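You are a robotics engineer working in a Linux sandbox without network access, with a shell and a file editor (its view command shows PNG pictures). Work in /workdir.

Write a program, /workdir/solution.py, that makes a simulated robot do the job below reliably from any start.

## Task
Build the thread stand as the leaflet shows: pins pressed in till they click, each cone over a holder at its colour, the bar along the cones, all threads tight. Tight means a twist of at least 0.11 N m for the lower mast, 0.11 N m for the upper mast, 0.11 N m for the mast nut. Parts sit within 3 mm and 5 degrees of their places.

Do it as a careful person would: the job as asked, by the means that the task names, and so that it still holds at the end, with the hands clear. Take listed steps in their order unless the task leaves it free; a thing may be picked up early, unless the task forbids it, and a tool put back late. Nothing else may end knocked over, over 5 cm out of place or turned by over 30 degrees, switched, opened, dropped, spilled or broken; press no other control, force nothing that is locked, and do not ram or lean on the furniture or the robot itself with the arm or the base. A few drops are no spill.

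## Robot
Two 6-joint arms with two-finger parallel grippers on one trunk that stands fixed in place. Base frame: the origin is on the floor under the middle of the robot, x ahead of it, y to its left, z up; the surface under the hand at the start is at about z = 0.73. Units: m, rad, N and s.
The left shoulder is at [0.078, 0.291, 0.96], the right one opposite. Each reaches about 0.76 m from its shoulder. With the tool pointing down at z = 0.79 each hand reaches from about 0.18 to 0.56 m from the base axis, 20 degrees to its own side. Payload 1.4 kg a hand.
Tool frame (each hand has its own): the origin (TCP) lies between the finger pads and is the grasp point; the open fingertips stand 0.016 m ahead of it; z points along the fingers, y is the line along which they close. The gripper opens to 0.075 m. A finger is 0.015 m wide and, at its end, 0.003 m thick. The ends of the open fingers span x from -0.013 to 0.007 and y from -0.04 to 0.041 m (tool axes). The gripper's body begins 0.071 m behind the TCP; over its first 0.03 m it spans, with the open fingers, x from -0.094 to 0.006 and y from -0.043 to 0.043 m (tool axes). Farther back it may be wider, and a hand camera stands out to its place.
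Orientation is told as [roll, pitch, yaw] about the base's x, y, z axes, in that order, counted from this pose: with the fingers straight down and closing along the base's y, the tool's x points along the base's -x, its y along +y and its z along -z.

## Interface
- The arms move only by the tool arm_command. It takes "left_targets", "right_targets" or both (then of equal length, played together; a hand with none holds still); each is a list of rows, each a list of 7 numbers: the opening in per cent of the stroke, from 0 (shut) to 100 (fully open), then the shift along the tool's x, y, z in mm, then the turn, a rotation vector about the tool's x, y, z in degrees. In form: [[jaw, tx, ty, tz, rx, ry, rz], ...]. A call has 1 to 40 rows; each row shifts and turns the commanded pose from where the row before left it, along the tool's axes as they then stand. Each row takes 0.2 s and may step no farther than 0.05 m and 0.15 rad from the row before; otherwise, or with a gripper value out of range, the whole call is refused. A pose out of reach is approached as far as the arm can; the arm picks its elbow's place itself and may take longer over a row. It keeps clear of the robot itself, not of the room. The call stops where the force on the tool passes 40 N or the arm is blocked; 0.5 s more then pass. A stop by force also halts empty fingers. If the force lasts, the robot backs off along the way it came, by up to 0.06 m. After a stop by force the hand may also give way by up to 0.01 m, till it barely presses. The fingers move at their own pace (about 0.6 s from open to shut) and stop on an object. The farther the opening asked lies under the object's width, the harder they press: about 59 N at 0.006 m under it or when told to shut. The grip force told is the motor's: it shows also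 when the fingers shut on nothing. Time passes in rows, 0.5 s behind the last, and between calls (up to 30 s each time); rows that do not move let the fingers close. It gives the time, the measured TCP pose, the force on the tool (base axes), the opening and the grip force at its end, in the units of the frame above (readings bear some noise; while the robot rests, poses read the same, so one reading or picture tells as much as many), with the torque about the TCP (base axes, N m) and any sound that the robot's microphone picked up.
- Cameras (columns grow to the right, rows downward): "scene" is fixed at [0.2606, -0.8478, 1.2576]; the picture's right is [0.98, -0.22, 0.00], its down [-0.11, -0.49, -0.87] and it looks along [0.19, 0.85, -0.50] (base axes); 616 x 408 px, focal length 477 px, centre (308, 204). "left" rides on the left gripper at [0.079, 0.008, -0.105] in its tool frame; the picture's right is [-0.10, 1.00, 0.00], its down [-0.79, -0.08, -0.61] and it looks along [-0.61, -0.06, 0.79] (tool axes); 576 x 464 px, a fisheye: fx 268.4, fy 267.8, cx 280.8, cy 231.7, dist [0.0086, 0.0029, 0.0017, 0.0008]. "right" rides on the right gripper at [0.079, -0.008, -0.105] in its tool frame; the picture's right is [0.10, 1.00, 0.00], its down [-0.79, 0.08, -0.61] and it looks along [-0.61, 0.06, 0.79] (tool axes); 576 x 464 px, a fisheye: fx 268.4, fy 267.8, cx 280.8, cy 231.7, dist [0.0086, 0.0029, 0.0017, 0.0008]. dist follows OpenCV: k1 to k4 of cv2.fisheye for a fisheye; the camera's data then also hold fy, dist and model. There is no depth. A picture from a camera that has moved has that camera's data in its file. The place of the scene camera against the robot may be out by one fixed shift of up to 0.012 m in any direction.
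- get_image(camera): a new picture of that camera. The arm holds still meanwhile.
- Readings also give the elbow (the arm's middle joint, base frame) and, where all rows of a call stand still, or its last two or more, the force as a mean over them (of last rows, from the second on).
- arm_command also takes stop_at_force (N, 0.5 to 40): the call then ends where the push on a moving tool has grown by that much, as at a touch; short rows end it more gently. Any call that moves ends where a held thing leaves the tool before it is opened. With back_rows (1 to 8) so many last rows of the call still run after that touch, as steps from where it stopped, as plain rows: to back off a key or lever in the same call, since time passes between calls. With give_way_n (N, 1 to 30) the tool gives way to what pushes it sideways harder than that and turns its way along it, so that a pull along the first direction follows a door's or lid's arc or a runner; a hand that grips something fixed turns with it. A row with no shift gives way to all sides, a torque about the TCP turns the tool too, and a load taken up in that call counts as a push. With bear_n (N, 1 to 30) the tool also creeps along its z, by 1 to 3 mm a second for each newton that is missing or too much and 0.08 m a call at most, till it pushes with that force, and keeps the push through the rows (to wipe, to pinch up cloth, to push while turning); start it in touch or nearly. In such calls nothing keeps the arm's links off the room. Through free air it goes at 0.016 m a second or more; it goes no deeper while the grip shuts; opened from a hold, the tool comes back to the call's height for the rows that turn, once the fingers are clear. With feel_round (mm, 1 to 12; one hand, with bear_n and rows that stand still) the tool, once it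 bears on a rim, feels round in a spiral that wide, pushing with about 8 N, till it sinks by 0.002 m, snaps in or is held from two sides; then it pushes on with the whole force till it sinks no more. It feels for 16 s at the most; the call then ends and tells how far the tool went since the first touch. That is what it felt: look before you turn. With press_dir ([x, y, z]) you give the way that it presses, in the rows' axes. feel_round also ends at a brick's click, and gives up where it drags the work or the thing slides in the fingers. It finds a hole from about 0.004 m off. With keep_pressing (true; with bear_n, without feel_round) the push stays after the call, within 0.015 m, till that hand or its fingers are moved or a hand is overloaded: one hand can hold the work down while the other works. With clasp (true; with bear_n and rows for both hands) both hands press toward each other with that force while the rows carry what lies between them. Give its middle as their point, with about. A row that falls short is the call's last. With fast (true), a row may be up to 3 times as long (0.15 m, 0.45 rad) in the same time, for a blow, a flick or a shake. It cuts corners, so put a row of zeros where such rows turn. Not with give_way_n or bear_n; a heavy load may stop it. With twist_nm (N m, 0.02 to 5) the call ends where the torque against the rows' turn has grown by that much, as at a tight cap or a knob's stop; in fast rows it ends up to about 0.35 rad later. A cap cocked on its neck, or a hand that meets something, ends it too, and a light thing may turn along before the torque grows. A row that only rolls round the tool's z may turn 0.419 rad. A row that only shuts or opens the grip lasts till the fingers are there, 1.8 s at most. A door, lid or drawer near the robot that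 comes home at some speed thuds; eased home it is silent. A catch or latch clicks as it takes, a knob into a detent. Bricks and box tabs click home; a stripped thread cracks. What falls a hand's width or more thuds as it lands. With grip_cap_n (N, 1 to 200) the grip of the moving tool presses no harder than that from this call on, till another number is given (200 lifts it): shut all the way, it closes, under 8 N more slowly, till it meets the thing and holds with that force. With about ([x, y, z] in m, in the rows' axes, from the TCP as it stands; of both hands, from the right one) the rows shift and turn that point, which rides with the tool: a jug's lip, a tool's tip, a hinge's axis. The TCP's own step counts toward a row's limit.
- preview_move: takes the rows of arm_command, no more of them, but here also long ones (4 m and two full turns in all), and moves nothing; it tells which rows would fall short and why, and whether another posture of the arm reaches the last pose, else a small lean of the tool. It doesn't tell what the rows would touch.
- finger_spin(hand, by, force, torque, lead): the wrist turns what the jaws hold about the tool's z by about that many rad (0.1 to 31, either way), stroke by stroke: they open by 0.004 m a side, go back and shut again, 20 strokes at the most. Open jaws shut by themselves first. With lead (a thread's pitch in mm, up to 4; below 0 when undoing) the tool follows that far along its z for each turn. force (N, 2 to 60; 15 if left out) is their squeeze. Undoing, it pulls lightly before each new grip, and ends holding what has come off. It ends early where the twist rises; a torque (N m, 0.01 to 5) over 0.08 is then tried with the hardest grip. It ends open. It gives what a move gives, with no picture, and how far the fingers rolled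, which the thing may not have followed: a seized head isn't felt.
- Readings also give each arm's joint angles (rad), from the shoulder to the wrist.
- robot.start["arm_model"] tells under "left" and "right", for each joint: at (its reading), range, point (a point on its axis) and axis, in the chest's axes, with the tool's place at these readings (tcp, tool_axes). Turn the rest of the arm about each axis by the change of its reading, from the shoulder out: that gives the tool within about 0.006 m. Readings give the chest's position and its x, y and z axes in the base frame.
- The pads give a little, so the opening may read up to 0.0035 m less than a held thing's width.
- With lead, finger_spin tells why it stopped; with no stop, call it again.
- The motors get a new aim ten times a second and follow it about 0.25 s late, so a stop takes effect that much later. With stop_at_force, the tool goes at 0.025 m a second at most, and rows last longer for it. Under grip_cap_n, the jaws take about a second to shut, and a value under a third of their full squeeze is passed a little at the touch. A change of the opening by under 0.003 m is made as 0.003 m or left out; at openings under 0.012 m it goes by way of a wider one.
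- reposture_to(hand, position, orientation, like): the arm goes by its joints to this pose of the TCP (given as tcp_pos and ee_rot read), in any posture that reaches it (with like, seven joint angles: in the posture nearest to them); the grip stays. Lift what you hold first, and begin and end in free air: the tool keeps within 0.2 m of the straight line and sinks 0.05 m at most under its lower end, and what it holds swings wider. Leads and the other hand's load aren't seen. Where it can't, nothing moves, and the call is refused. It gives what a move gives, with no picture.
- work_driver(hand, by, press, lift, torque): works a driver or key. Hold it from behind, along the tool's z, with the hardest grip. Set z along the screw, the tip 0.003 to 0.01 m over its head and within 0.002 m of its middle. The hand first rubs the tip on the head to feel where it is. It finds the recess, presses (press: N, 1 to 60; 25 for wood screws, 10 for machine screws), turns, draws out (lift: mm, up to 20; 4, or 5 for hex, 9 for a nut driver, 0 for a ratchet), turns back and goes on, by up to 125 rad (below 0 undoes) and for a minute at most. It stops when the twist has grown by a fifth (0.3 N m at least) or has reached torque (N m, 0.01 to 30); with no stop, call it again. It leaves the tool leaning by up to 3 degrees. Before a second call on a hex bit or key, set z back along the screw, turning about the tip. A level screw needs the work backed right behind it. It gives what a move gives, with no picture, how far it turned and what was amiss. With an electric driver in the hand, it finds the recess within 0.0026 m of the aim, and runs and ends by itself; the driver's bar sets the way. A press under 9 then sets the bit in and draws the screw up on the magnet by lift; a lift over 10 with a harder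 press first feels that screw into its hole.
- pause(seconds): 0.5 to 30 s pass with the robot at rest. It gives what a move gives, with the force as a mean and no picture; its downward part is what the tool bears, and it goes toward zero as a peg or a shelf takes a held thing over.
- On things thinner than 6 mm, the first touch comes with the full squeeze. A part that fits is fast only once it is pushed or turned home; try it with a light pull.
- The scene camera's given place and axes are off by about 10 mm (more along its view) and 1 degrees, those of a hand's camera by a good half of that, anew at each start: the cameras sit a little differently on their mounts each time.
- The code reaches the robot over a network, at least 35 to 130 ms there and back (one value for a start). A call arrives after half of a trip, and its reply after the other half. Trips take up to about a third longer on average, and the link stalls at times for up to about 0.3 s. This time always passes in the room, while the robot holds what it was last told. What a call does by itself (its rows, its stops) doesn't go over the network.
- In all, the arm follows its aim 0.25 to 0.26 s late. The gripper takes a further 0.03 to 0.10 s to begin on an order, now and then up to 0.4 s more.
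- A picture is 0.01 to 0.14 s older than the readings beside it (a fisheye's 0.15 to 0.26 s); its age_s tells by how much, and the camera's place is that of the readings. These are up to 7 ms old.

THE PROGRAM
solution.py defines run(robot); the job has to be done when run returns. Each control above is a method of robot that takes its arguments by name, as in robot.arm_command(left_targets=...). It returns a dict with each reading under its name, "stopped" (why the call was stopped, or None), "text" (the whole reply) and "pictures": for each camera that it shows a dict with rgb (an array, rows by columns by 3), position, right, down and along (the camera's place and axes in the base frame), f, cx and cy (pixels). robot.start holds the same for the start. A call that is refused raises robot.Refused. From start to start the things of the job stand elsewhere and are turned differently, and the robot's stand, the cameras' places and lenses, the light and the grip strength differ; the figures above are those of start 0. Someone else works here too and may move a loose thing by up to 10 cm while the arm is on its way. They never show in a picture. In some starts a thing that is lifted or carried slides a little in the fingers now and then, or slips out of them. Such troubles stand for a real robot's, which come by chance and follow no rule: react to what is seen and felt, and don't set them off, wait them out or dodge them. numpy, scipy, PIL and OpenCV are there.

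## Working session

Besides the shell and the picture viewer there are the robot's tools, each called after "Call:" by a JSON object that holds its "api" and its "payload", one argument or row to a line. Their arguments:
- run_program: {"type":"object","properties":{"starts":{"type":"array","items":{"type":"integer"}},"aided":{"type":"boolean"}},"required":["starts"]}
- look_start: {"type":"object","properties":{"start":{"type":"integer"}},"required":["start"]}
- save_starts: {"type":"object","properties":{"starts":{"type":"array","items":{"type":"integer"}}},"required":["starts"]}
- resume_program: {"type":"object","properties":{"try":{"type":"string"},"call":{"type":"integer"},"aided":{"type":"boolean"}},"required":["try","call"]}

Start 0 reads:
clock: 0.0
left_tcp_pos: [0.2923, 0.1607, 1.0162]
left_ee_rot: [-0.009, 0.0, -0.001]
left_contact_force: [-0.1, 0.6, -0.6]
left_moment: [-0.04, -0.01, 0.01]
left_grip_width: 0.0749
left_grip_force: 0.0
left_joint angles: [0.463, 0.147, 0.0, 1.524, 1.466, 1.562, 0.463]
left_elbow: [0.113, 0.2739, 1.2209]
right_tcp_pos: [0.3088, -0.1183, 0.9952]
right_ee_rot: [-0.003, 0.014, 0.003]
right_contact_force: [0.1, -0.3, 1.1]
right_moment: [-0.03, 0.01, -0.01]
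right_grip_width: 0.0749
right_grip_force: 0.1
right_joint angles: [0.553, 0.295, 0.0, 1.428, 1.433, 1.566, 0.55]
right_elbow: [0.1419, -0.249, 1.2129]
chest position: [0.0, 0.0001, 0.9599]
chest axes: [[1.0, 0.0, 0.0], [0.0, 1.0, 0.0], [0.0, 0.0, 1.0]]
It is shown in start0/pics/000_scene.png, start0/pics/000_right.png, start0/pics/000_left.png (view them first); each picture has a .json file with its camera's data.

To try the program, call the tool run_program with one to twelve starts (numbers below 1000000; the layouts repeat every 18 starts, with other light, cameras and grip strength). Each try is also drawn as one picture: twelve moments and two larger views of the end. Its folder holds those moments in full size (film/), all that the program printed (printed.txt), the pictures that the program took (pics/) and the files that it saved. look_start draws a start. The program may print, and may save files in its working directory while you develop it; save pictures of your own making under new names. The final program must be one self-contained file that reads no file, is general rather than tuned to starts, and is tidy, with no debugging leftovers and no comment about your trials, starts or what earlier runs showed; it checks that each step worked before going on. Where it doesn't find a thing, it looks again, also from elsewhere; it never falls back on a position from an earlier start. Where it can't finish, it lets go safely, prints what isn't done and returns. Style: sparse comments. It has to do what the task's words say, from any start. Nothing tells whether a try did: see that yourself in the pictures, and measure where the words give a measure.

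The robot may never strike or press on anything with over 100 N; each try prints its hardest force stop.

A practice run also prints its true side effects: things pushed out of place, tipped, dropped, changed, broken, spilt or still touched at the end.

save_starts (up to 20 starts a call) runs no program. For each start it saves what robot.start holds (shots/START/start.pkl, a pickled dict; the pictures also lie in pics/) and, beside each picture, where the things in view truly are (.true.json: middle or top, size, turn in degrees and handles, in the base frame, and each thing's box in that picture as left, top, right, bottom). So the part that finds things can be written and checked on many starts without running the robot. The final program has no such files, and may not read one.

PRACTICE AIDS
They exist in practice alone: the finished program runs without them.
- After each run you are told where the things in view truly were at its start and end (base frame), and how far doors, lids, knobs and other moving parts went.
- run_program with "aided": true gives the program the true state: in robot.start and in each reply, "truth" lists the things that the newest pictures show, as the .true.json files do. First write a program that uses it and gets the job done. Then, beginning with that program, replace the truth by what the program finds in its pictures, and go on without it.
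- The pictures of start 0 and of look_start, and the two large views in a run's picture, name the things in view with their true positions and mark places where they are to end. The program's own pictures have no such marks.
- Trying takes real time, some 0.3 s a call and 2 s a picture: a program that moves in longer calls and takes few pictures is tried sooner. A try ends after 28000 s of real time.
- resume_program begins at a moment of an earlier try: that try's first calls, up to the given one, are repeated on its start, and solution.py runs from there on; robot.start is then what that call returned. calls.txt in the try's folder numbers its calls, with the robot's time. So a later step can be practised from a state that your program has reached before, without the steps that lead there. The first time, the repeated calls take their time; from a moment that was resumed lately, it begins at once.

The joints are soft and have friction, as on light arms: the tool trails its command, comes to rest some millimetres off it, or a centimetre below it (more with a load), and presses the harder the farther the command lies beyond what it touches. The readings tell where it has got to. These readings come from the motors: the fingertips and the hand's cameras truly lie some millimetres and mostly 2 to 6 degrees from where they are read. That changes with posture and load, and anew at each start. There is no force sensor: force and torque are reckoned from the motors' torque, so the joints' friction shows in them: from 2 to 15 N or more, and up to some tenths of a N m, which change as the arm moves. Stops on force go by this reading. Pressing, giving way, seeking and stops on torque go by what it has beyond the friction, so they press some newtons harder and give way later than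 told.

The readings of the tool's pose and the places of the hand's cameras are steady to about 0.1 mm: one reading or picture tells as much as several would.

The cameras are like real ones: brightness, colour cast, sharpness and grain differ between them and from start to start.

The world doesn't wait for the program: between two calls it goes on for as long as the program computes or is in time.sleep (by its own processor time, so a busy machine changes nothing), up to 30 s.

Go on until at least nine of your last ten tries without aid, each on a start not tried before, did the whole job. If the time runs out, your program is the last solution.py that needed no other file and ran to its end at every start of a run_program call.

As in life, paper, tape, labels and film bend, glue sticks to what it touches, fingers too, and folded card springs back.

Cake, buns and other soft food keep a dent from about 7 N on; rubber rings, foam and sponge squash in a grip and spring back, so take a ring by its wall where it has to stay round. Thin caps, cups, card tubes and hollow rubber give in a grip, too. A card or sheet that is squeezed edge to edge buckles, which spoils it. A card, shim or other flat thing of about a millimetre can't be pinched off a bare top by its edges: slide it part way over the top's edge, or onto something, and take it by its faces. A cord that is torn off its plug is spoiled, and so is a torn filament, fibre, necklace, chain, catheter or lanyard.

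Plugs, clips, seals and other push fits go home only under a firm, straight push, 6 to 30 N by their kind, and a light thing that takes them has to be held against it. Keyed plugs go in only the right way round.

```bash
cd /workdir; ls -laR . | head -50; cat start0/pics/*.json; nproc; free -g; python3 -c "import cv2, scipy, numpy; print(cv2.__version__, scipy.__version__, numpy.__version__)"
```

```text
.:
total 16
drwxr-xr-x  4 agent agent 4096 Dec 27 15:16 .
drwxr-xr-x 22 root  root  4096 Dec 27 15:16 ..
drwxr-xr-x  2 agent agent 4096 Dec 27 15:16 pics
drwxr-xr-x  3 agent agent 4096 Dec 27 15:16 start0

./pics:
total 8
drwxr-xr-x 2 agent agent 4096 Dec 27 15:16 .
drwxr-xr-x 4 agent agent 4096 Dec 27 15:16 ..

./start0:
total 12
drwxr-xr-x 3 agent agent 4096 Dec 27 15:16 .
drwxr-xr-x 4 agent agent 4096 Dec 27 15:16 ..
drwxr-xr-x 2 agent agent 4096 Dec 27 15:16 pics

./start0/pics:
total 1148
drwxr-xr-x 2 agent agent   4096 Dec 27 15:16 .
drwxr-xr-x 3 agent agent   4096 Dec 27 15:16 ..
-rw-r--r-- 1 agent agent    272 Jan  1  1970 000_left.json
-rw-r--r-- 1 agent agent 369538 Jan  1  1970 000_left.png
-rw-r--r-- 1 agent agent    275 Jan  1  1970 000_right.json
-rw-r--r-- 1 agent agent 367064 Jan  1  1970 000_right.png
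-rw-r--r-- 1 agent agent    199 Jan  1  1970 000_scene.json
-rw-r--r-- 1 agent agent 411276 Jan  1  1970 000_scene.png
{"position": [0.2129, 0.1695, 1.1207], "right": [0.0983, 0.9951, -0.0093], "down": [0.7868, -0.0719, 0.613], "along": [0.6093, -0.0676, -0.79], "f": 268.4, "cx": 280.8, "cy": 231.7, "fy": 267.8, "dist": [0.0086, 0.0029, 0.0017, 0.0008], "model": "fisheye", "age_s": 0.174}{"position": [0.2311, -0.1255, 1.1007], "right": [-0.1025, 0.9947, -0.0023], "down": [0.7955, 0.0833, 0.6001], "along": [0.5971, 0.0597, -0.7999], "f": 268.4, "cx": 280.8, "cy": 231.7, "fy": 267.8, "dist": [0.0086, 0.0029, 0.0017, 0.0008], "model": "fisheye", "age_s": 0.187}{"position": [0.2606, -0.8478, 1.2576], "right": [0.9759, -0.2184, 0.0], "down": [-0.1087, -0.4855, -0.8675], "along": [0.1895, 0.8465, -0.4975], "f": 476.6, "cx": 308.0, "cy": 204.0, "age_s": 0.048}2
               total        used        free      shared  buff/cache   available
Mem:               3           0           3           0           0           3
Swap:              0           0           0
4.12.0 1.16.1 2.3.5
```

View /workdir/start0/pics/000_scene.png

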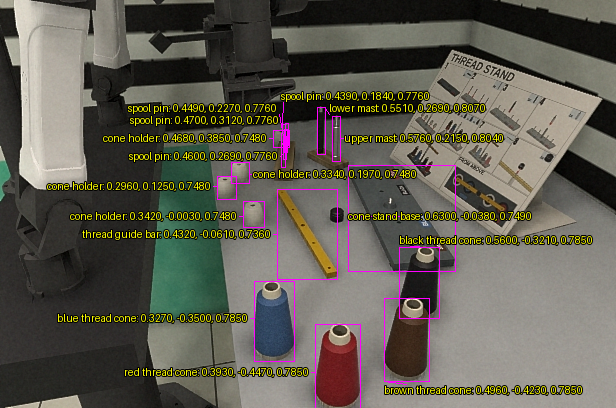

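View /workdir/start0/pics/000_right.png

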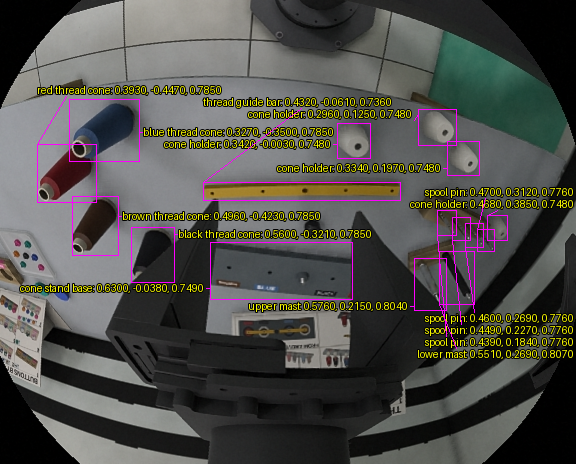

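View /workdir/start0/pics/000_left.png

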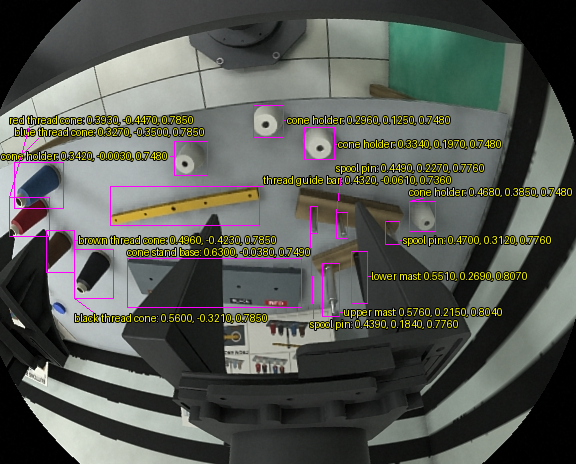

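Call:
{"api": "save_starts", "payload": {
  "starts": [0,1,2,3,4,5,6,7,8,9,10,11,12,13,14,15,16,17]
}}

```text
shots/0: start.pkl, pics/000_scene.true.json, pics/000_right.true.json, pics/000_left.true.json
shots/1: start.pkl, pics/000_scene.true.json, pics/000_right.true.json, pics/000_left.true.json
shots/2: start.pkl, pics/000_scene.true.json, pics/000_right.true.json, pics/000_left.true.json
shots/3: start.pkl, pics/000_scene.true.json, pics/000_right.true.json, pics/000_left.true.json
shots/4: start.pkl, pics/000_scene.true.json, pics/000_right.true.json, pics/000_left.true.json
shots/5: start.pkl, pics/000_scene.true.json, pics/000_right.true.json, pics/000_left.true.json
shots/6: start.pkl, pics/000_scene.true.json, pics/000_right.true.json, pics/000_left.true.json
shots/7: start.pkl, pics/000_scene.true.json, pics/000_right.true.json, pics/000_left.true.json
shots/8: start.pkl, pics/000_scene.true.json, pics/000_right.true.json, pics/000_left.true.json
shots/9: start.pkl, pics/000_scene.true.json, pics/000_right.true.json, pics/000_left.true.json
shots/10: start.pkl, pics/000_scene.true.json, pics/000_right.true.json, pics/000_left.true.json
shots/11: start.pkl, pics/000_scene.true.json, pics/000_right.true.json, pics/000_left.true.json
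shots/12: start.pkl, pics/000_scene.true.json, pics/000_right.true.json, pics/000_left.true.json
shots/13: start.pkl, pics/000_scene.true.json, pics/000_right.true.json, pics/000_left.true.json
shots/14: start.pkl, pics/000_scene.true.json, pics/000_right.true.json, pics/000_left.true.json
shots/15: start.pkl, pics/000_scene.true.json, pics/000_right.true.json, pics/000_left.true.json
shots/16: start.pkl, pics/000_scene.true.json, pics/000_right.true.json, pics/000_left.true.json
shots/17: start.pkl, pics/000_scene.true.json, pics/000_right.true.json, pics/000_left.true.json
```

Call:
{"api": "look_start", "payload": {
  "start": 1
}}

```text
clock: 0.0
left_tcp_pos: [0.3056, 0.1317, 0.9847]
left_ee_rot: [-0.009, 0.0, -0.005]
left_contact_force: [-0.7, -0.6, 0.6]
left_moment: [0.03, -0.03, 0.01]
left_grip_width: 0.075
left_grip_force: 0.1
left_joint angles: [0.524, 0.237, 0.0, 1.541, 1.36, 1.564, 0.518]
left_elbow: [0.1309, 0.2589, 1.2169]
right_tcp_pos: [0.3057, -0.1332, 0.9569]
right_ee_rot: [0.01, -0.002, 0.004]
right_contact_force: [-0.2, 0.1, -1.6]
right_moment: [-0.04, 0.01, 0.04]
right_grip_width: 0.075
right_grip_force: 0.0
right_joint angles: [0.518, 0.234, 0.0, 1.655, 1.246, 1.562, 0.515]
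right_elbow: [0.131, -0.26, 1.2169]
chest position: [0.0001, 0.0, 0.9602]
chest axes: [[1.0, 0.0, 0.0], [0.0, 1.0, 0.0], [0.0, 0.0, 1.0]]
pictures: runs/002_start1/pics/000_scene.png, runs/002_start1/pics/000_right.png, runs/002_start1/pics/000_left.png
```

```bash
cd /workdir; ls -R shots/0; for f in shots/0/pics/*.true.json; do echo $f; cat $f; echo; done; python3 -c "
import pickle
d=pickle.load(open('shots/0/start.pkl','rb'))
for k,v in d.items():
    if k=='pictures':
        for c,p in v.items(): print(c,{a:(b if a!='rgb' else b.shape) for a,b in p.items()})
    else: print(k,':',v)
"
```

```text
shots/0:
pics
start.pkl

shots/0/pics:
000_left.json
000_left.png
000_left.true.json
000_right.json
000_right.png
000_right.true.json
000_scene.json
000_scene.png
000_scene.true.json
shots/0/pics/000_left.true.json
{"time_s": 0.0, "things": [{"name": "cone stand base", "centre": [0.63, -0.038, 0.749], "size": [0.39, 0.111, 0.039], "yaw": 85.0, "tilt": 0, "foot_top_z": [0.73, 0.769], "box": [127, 258, 301, 307]}, {"name": "cone holder", "centre": [0.468, 0.385, 0.748], "size": [0.044, 0.044, 0.037], "yaw": 102.0, "tilt": 0, "foot_top_z": [0.73, 0.767], "box": [409, 201, 435, 231]}, {"name": "brown thread cone", "centre": [0.496, -0.423, 0.785], "size": [0.058, 0.058, 0.11], "yaw": -168.0, "tilt": 0, "foot_top_z": [0.73, 0.84], "box": [46, 230, 74, 272]}, {"name": "cone holder", "centre": [0.334, 0.197, 0.748], "size": [0.044, 0.044, 0.037], "yaw": -62.0, "tilt": 0, "foot_top_z": [0.73, 0.767], "box": [304, 127, 334, 159]}, {"name": "blue thread cone", "centre": [0.327, -0.35, 0.785], "size": [0.058, 0.058, 0.11], "yaw": 153.0, "tilt": 0, "foot_top_z": [0.73, 0.84], "box": [14, 162, 63, 208]}, {"name": "cone holder", "centre": [0.296, 0.125, 0.748], "size": [0.044, 0.044,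 0.037], "yaw": -77.0, "tilt": 0, "foot_top_z": [0.73, 0.767], "box": [253, 105, 283, 137]}, {"name": "black thread cone", "centre": [0.56, -0.321, 0.785], "size": [0.058, 0.058, 0.11], "yaw": -21.0, "tilt": 0, "foot_top_z": [0.73, 0.84], "box": [74, 249, 113, 298]}, {"name": "cone holder", "centre": [0.342, -0.003, 0.748], "size": [0.044, 0.044, 0.037], "yaw": -175.0, "tilt": 0, "foot_top_z": [0.73, 0.767], "box": [174, 141, 207, 175]}, {"name": "red thread cone", "centre": [0.393, -0.447, 0.785], "size": [0.058, 0.058, 0.11], "yaw": 16.0, "tilt": 0, "foot_top_z": [0.73, 0.84], "box": [9, 197, 49, 236]}, {"name": "thread guide bar", "centre": [0.432, -0.061, 0.736], "size": [0.316, 0.018, 0.012], "yaw": -84.0, "tilt": 0, "foot_top_z": [0.73, 0.742], "box": [110, 186, 259, 225]}, {"name": "spool pin", "centre": [0.47, 0.312, 0.776], "size": [0.008, 0.008, 0.08], "yaw": -14.0, "tilt": 0, "foot_top_z": [0.736, 0.816], "box": [385, 221, 399, 244]}, {"name": "spool pin", "centre": [0.46, 0.269, 0.776], "size": [0.008, 0.008, 0.08], "yaw": -14.0, "tilt": 0, "foot_top_z": [0.736, 0.816]}, {"name": "spool pin", "centre": [0.449, 0.227, 0.776], "size": [0.008, 0.008, 0.08], "yaw": -14.0, "tilt": 0, "foot_top_z": [0.736, 0.816], "box": [336, 212, 347, 238]}, {"name": "spool pin", "centre": [0.439, 0.184, 0.776], "size": [0.008, 0.008, 0.08], "yaw": -14.0, "tilt": 0, "foot_top_z": [0.736, 0.816], "box": [310, 206, 317, 233]}, {"name": "lower mast", "centre": [0.551, 0.269, 0.807], "size": [0.018, 0.018, 0.122], "yaw": 25.0, "tilt": 0, "foot_top_z": [0.746, 0.868], "box": [351, 251, 367, 303]}, {"name": "upper mast", "centre": [0.576, 0.215, 0.804], "size": [0.018, 0.018, 0.116], "yaw": 25.0, "tilt": 0, "foot_top_z": [0.746, 0.862], "box": [322, 263, 339, 316]}]}
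shots/0/pics/000_right.true.json
{"time_s": 0.0, "things": [{"name": "cone stand base", "centre": [0.63, -0.038, 0.749], "size": [0.39, 0.111, 0.039], "yaw": 85.0, "tilt": 0, "foot_top_z": [0.73, 0.769], "box": [210, 242, 352, 299]}, {"name": "cone holder", "centre": [0.468, 0.385, 0.748], "size": [0.044, 0.044, 0.037], "yaw": 102.0, "tilt": 0, "foot_top_z": [0.73, 0.767], "box": [487, 215, 507, 240]}, {"name": "brown thread cone", "centre": [0.496, -0.423, 0.785], "size": [0.058, 0.058, 0.11], "yaw": -168.0, "tilt": 0, "foot_top_z": [0.73, 0.84], "box": [72, 196, 118, 255]}, {"name": "cone holder", "centre": [0.334, 0.197, 0.748], "size": [0.044, 0.044, 0.037], "yaw": -62.0, "tilt": 0, "foot_top_z": [0.73, 0.767], "box": [447, 141, 479, 175]}, {"name": "blue thread cone", "centre": [0.327, -0.35, 0.785], "size": [0.058, 0.058, 0.11], "yaw": 153.0, "tilt": 0, "foot_top_z": [0.73, 0.84], "box": [69, 99, 139, 161]}, {"name": "cone holder", "centre": [0.296, 0.125, 0.748], "size": [0.044, 0.044, 0.037], "yaw": -77.0, "tilt": 0, "foot_top_z": [0.73, 0.767], "box": [418, 109, 456, 145]}, {"name": "black thread cone", "centre": [0.56, -0.321, 0.785], "size": [0.058, 0.058, 0.11], "yaw": -21.0, "tilt": 0, "foot_top_z": [0.73, 0.84], "box": [131, 227, 174, 282]}, {"name": "cone holder", "centre": [0.342, -0.003, 0.748], "size": [0.044, 0.044, 0.037], "yaw": -175.0, "tilt": 0, "foot_top_z": [0.73, 0.767], "box": [337, 123, 370, 158]}, {"name": "red thread cone", "centre": [0.393, -0.447, 0.785], "size": [0.058, 0.058, 0.11], "yaw": 16.0, "tilt": 0, "foot_top_z": [0.73, 0.84], "box": [37, 144, 96, 202]}, {"name": "thread guide bar", "centre": [0.432, -0.061, 0.736], "size": [0.316, 0.018, 0.012], "yaw": -84.0, "tilt": 0, "foot_top_z": [0.73, 0.742], "box": [203, 182, 400, 200]}, {"name":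 "spool pin", "centre": [0.47, 0.312, 0.776], "size": [0.008, 0.008, 0.08], "yaw": -14.0, "tilt": 0, "foot_top_z": [0.736, 0.816], "box": [477, 229, 494, 251]}, {"name": "spool pin", "centre": [0.46, 0.269, 0.776], "size": [0.008, 0.008, 0.08], "yaw": -14.0, "tilt": 0, "foot_top_z": [0.736, 0.816], "box": [465, 223, 483, 247]}, {"name": "spool pin", "centre": [0.449, 0.227, 0.776], "size": [0.008, 0.008, 0.08], "yaw": -14.0, "tilt": 0, "foot_top_z": [0.736, 0.816], "box": [452, 217, 470, 240]}, {"name": "spool pin", "centre": [0.439, 0.184, 0.776], "size": [0.008, 0.008, 0.08], "yaw": -14.0, "tilt": 0, "foot_top_z": [0.736, 0.816], "box": [437, 210, 456, 235]}, {"name": "lower mast", "centre": [0.551, 0.269, 0.807], "size": [0.018, 0.018, 0.122], "yaw": 25.0, "tilt": 0, "foot_top_z": [0.746, 0.868], "box": [439, 251, 474, 304]}, {"name": "upper mast", "centre": [0.576, 0.215, 0.804], "size": [0.018, 0.018, 0.116], "yaw": 25.0, "tilt": 0, "foot_top_z": [0.746, 0.862], "box": [414, 258, 446, 310]}]}
shots/0/pics/000_scene.true.json
{"time_s": 0.0, "things": [{"name": "cone stand base", "centre": [0.63, -0.038, 0.749], "size": [0.39, 0.111, 0.039], "yaw": 85.0, "tilt": 0, "foot_top_z": [0.73, 0.769], "box": [348, 165, 455, 271]}, {"name": "cone holder", "centre": [0.468, 0.385, 0.748], "size": [0.044, 0.044, 0.037], "yaw": 102.0, "tilt": 0, "foot_top_z": [0.73, 0.767], "box": [273, 130, 289, 147]}, {"name": "brown thread cone", "centre": [0.496, -0.423, 0.785], "size": [0.058, 0.058, 0.11], "yaw": -168.0, "tilt": 0, "foot_top_z": [0.73, 0.84], "box": [384, 298, 429, 381]}, {"name": "cone holder", "centre": [0.334, 0.197, 0.748], "size": [0.044, 0.044, 0.037], "yaw": -62.0, "tilt": 0, "foot_top_z": [0.73, 0.767], "box": [231, 162, 249, 183]}, {"name": "blue thread cone", "centre":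 [0.327, -0.35, 0.785], "size": [0.058, 0.058, 0.11], "yaw": 153.0, "tilt": 0, "foot_top_z": [0.73, 0.84], "box": [254, 281, 294, 361]}, {"name": "cone holder", "centre": [0.296, 0.125, 0.748], "size": [0.044, 0.044, 0.037], "yaw": -77.0, "tilt": 0, "foot_top_z": [0.73, 0.767], "box": [217, 176, 236, 199]}, {"name": "black thread cone", "centre": [0.56, -0.321, 0.785], "size": [0.058, 0.058, 0.11], "yaw": -21.0, "tilt": 0, "foot_top_z": [0.73, 0.84], "box": [399, 247, 439, 318]}, {"name": "cone holder", "centre": [0.342, -0.003, 0.748], "size": [0.044, 0.044, 0.037], "yaw": -175.0, "tilt": 0, "foot_top_z": [0.73, 0.767], "box": [243, 201, 264, 227]}, {"name": "red thread cone", "centre": [0.393, -0.447, 0.785], "size": [0.058, 0.058, 0.11], "yaw": 16.0, "tilt": 0, "foot_top_z": [0.73, 0.84], "box": [315, 324, 360, 408]}, {"name": "thread guide bar", "centre": [0.432, -0.061, 0.736], "size": [0.316, 0.018, 0.012], "yaw": -84.0, "tilt": 0, "foot_top_z": [0.73, 0.742], "box": [277, 189, 337, 279]}, {"name": "spool pin", "centre": [0.47, 0.312, 0.776], "size": [0.008, 0.008, 0.08], "yaw": -14.0, "tilt": 0, "foot_top_z": [0.736, 0.816], "box": [285, 123, 288, 145]}, {"name": "spool pin", "centre": [0.46, 0.269, 0.776], "size": [0.008, 0.008, 0.08], "yaw": -14.0, "tilt": 0, "foot_top_z": [0.736, 0.816], "box": [284, 129, 287, 152]}, {"name": "spool pin", "centre": [0.449, 0.227, 0.776], "size": [0.008, 0.008, 0.08], "yaw": -14.0, "tilt": 0, "foot_top_z": [0.736, 0.816], "box": [283, 136, 286, 159]}, {"name": "spool pin", "centre": [0.439, 0.184, 0.776], "size": [0.008, 0.008, 0.08], "yaw": -14.0, "tilt": 0, "foot_top_z": [0.736, 0.816], "box": [281, 143, 285, 167]}, {"name": "lower mast", "centre": [0.551, 0.269, 0.807], "size": [0.018, 0.018, 0.122], "yaw": 25.0, "tilt": 0, "foot_top_z":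 [0.746, 0.868], "box": [317, 107, 325, 154]}, {"name": "upper mast", "centre": [0.576, 0.215, 0.804], "size": [0.018, 0.018, 0.116], "yaw": 25.0, "tilt": 0, "foot_top_z": [0.746, 0.862], "box": [332, 116, 340, 161]}]}
stopped : None
text : clock: 0.0
left_tcp_pos: [0.2923, 0.1607, 1.0162]
left_ee_rot: [-0.009, 0.0, -0.001]
left_contact_force: [-0.1, 0.6, -0.6]
left_moment: [-0.04, -0.01, 0.01]
left_grip_width: 0.0749
left_grip_force: 0.0
left_joint angles: [0.463, 0.147, 0.0, 1.524, 1.466, 1.562, 0.463]
left_elbow: [0.113, 0.2739, 1.2209]
right_tcp_pos: [0.3088, -0.1183, 0.9952]
right_ee_rot: [-0.003, 0.014, 0.003]
right_contact_force: [0.1, -0.3, 1.1]
right_moment: [-0.03, 0.01, -0.01]
right_grip_width: 0.0749
right_grip_force: 0.1
right_joint angles: [0.553, 0.295, 0.0, 1.428, 1.433, 1.566, 0.55]
right_elbow: [0.1419, -0.249, 1.2129]
chest position: [0.0, 0.0001, 0.9599]
chest axes: [[1.0, 0.0, 0.0], [0.0, 1.0, 0.0], [0.0, 0.0, 1.0]]
clock : 0.0
left_tcp_pos : [0.2923, 0.1607, 1.0162]
left_ee_rot : [-0.009, 0.0, -0.001]
left_contact_force : [-0.1, 0.6, -0.6]
left_moment : [-0.04, -0.01, 0.01]
left_grip_width : 0.0749
left_grip_force : 0.0
left_joint angles : [0.463, 0.147, 0.0, 1.524, 1.466, 1.562, 0.463]
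left_elbow : [0.113, 0.2739, 1.2209]
right_tcp_pos : [0.3088, -0.1183, 0.9952]
right_ee_rot : [-0.003, 0.014, 0.003]
right_contact_force : [0.1, -0.3, 1.1]
right_moment : [-0.03, 0.01, -0.01]
right_grip_width : 0.0749
right_grip_force : 0.1
right_joint angles : [0.553, 0.295, 0.0, 1.428, 1.433, 1.566, 0.55]
right_elbow : [0.1419, -0.249, 1.2129]
chest position : [0.0, 0.0001, 0.9599]
chest axes : [[1.0, 0.0, 0.0], [0.0, 1.0, 0.0], [0.0, 0.0, 1.0]]
scene {'position': array([ 0.2606, -0.8478,  1.2576]), 'right': array([ 0.9759, -0.2184,  0.    ]), 'down': array([-0.1087, -0.4855, -0.8675]), 'along': array([ 0.1895,  0.8465, -0.4975]), 'f': 476.6, 'cx': 308.0, 'cy': 204.0, 'age_s': 0.048, 'rgb': (408, 616, 3)}
right {'position': array([ 0.2311, -0.1255,  1.1007]), 'right': array([-0.1025,  0.9947, -0.0023]), 'down': array([0.7955, 0.0833, 0.6001]), 'along': array([ 0.5971,  0.0597, -0.7999]), 'f': 268.4, 'cx': 280.8, 'cy': 231.7, 'fy': 267.8, 'dist': array([0.0086, 0.0029, 0.0017, 0.0008]), 'model': 'fisheye', 'age_s': 0.187, 'rgb': (464, 576, 3)}
left {'position': array([0.2129, 0.1695, 1.1207]), 'right': array([ 0.0983,  0.9951, -0.0093]), 'down': array([ 0.7868, -0.0719,  0.613 ]), 'along': array([ 0.6093, -0.0676, -0.79  ]), 'f': 268.4, 'cx': 280.8, 'cy': 231.7, 'fy': 267.8, 'dist': array([0.0086, 0.0029, 0.0017, 0.0008]), 'model': 'fisheye', 'age_s': 0.174, 'rgb': (464, 576, 3)}
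arm_model : {'left': {'at': [0.46321, 0.14713, 0.0, 1.52297, 1.46695, 1.56294, 0.46164], 'range': [[-2.58309, 3.01942], [-1.53589, 2.05949], [0.0, 0.0], [0.03491, 3.05433], [-1.53589, 1.53589], [0.03491, 3.10669], [-2.05949, 2.05949]], 'point': [[0.06, 0.3, -0.0409], [0.0779, 0.291, 0.0], [0.0779, 0.291, 0.0], [0.1125, 0.2738, 0.2611], [0.3359, 0.1622, 0.2965], [0.3716, 0.1444, 0.2227], [0.3363, 0.1617, 0.1872]], 'axis': [[0.0, 0.0, -1.0], [0.4468, 0.8947, 0.0], [0.0, 0.0, 0.0], [0.4468, 0.8947, 0.0], [0.4468, 0.8947, 0.0], [0.8946, -0.4468, 0.0045], [-0.0005, 0.0091, 1.0]], 'slides': [False, False, False, False, False, False, False], 'tcp': [0.2923, 0.1606, 0.0562], 'tool_axes': [[-1.0, 0.0015, -0.0005], [0.0015, 1.0, -0.0091], [0.0005, -0.0091, -1.0]]}, 'right': {'at': [0.55327, 0.29531, 0.0, 1.4282, 1.43239, 1.56591, 0.54908], 'range': [[-2.58309, 3.01942], [-1.53589, 2.05949], [0.0, 0.0], [0.03491, 3.05433], [-1.53589, 1.53589], [0.03491, 3.10669], [-2.05949, 2.05949]], 'point': [[0.06, -0.3, -0.0409], [0.077, -0.2895, 0.0], [0.077, -0.2895, 0.0], [0.1424, -0.2491, 0.2526], [0.3562, -0.1171, 0.2746], [0.3889, -0.0969, 0.2], [0.3548, -0.1177, 0.1653]], 'axis': [[0.0, 0.0, 1.0], [-0.5255, 0.8508, 0.0], [0.0, 0.0, 0.0], [-0.5255, 0.8508, 0.0], [-0.5255, 0.8508, 0.0], [-0.8507, -0.5254, 0.0143], [-0.0147, -0.0033, -0.9999]], 'slides': [False, False, False, False, False, False, False], 'tcp': [0.3088, -0.1184, 0.035], 'tool_axes': [[-0.9999, -0.0041, 0.0147], [-0.0041, 1.0, -0.0032], [-0.0147, -0.0033, -0.9999]]}}
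```

View /workdir/runs/002_start1/pics/000_scene.png

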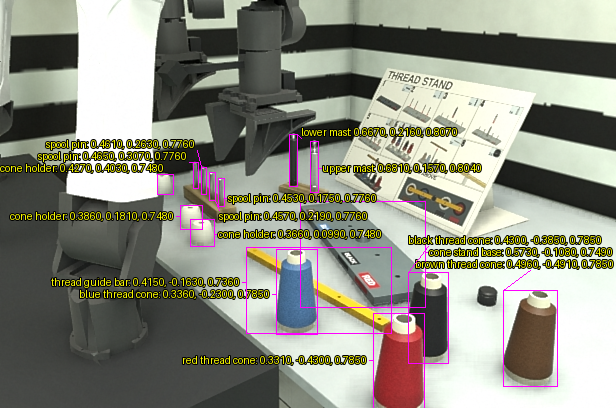

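```bash
cd /workdir; mkdir -p dev v; cat > dev/mont.py <<'E'
import pickle, numpy as np, cv2, sys
def load(s): return pickle.load(open(f'/workdir/shots/{s}/start.pkl','rb'))
for cam in ['scene','left','right']:
  for k in range(3):
    ims=[]
    for s in range(6*k,6*k+6):
        im=load(s)['pictures'][cam]['rgb'][:,:,::-1].copy()
        cv2.putText(im,str(s),(10,30),0,1,(0,255,255),2)
        ims.append(im)
    M=np.vstack([np.hstack(ims[:3]),np.hstack(ims[3:])])
    cv2.imwrite(f'/workdir/v/m_{cam}{k}.png',M)
im=load(1)['pictures']['scene']['rgb'][60:240,340:530,::-1]
cv2.imwrite('/workdir/v/leaf.png',cv2.resize(im,None,fx=6,fy=6,interpolation=cv2.INTER_CUBIC))
E
python3 dev/mont.py
```

```text
(no output)
```

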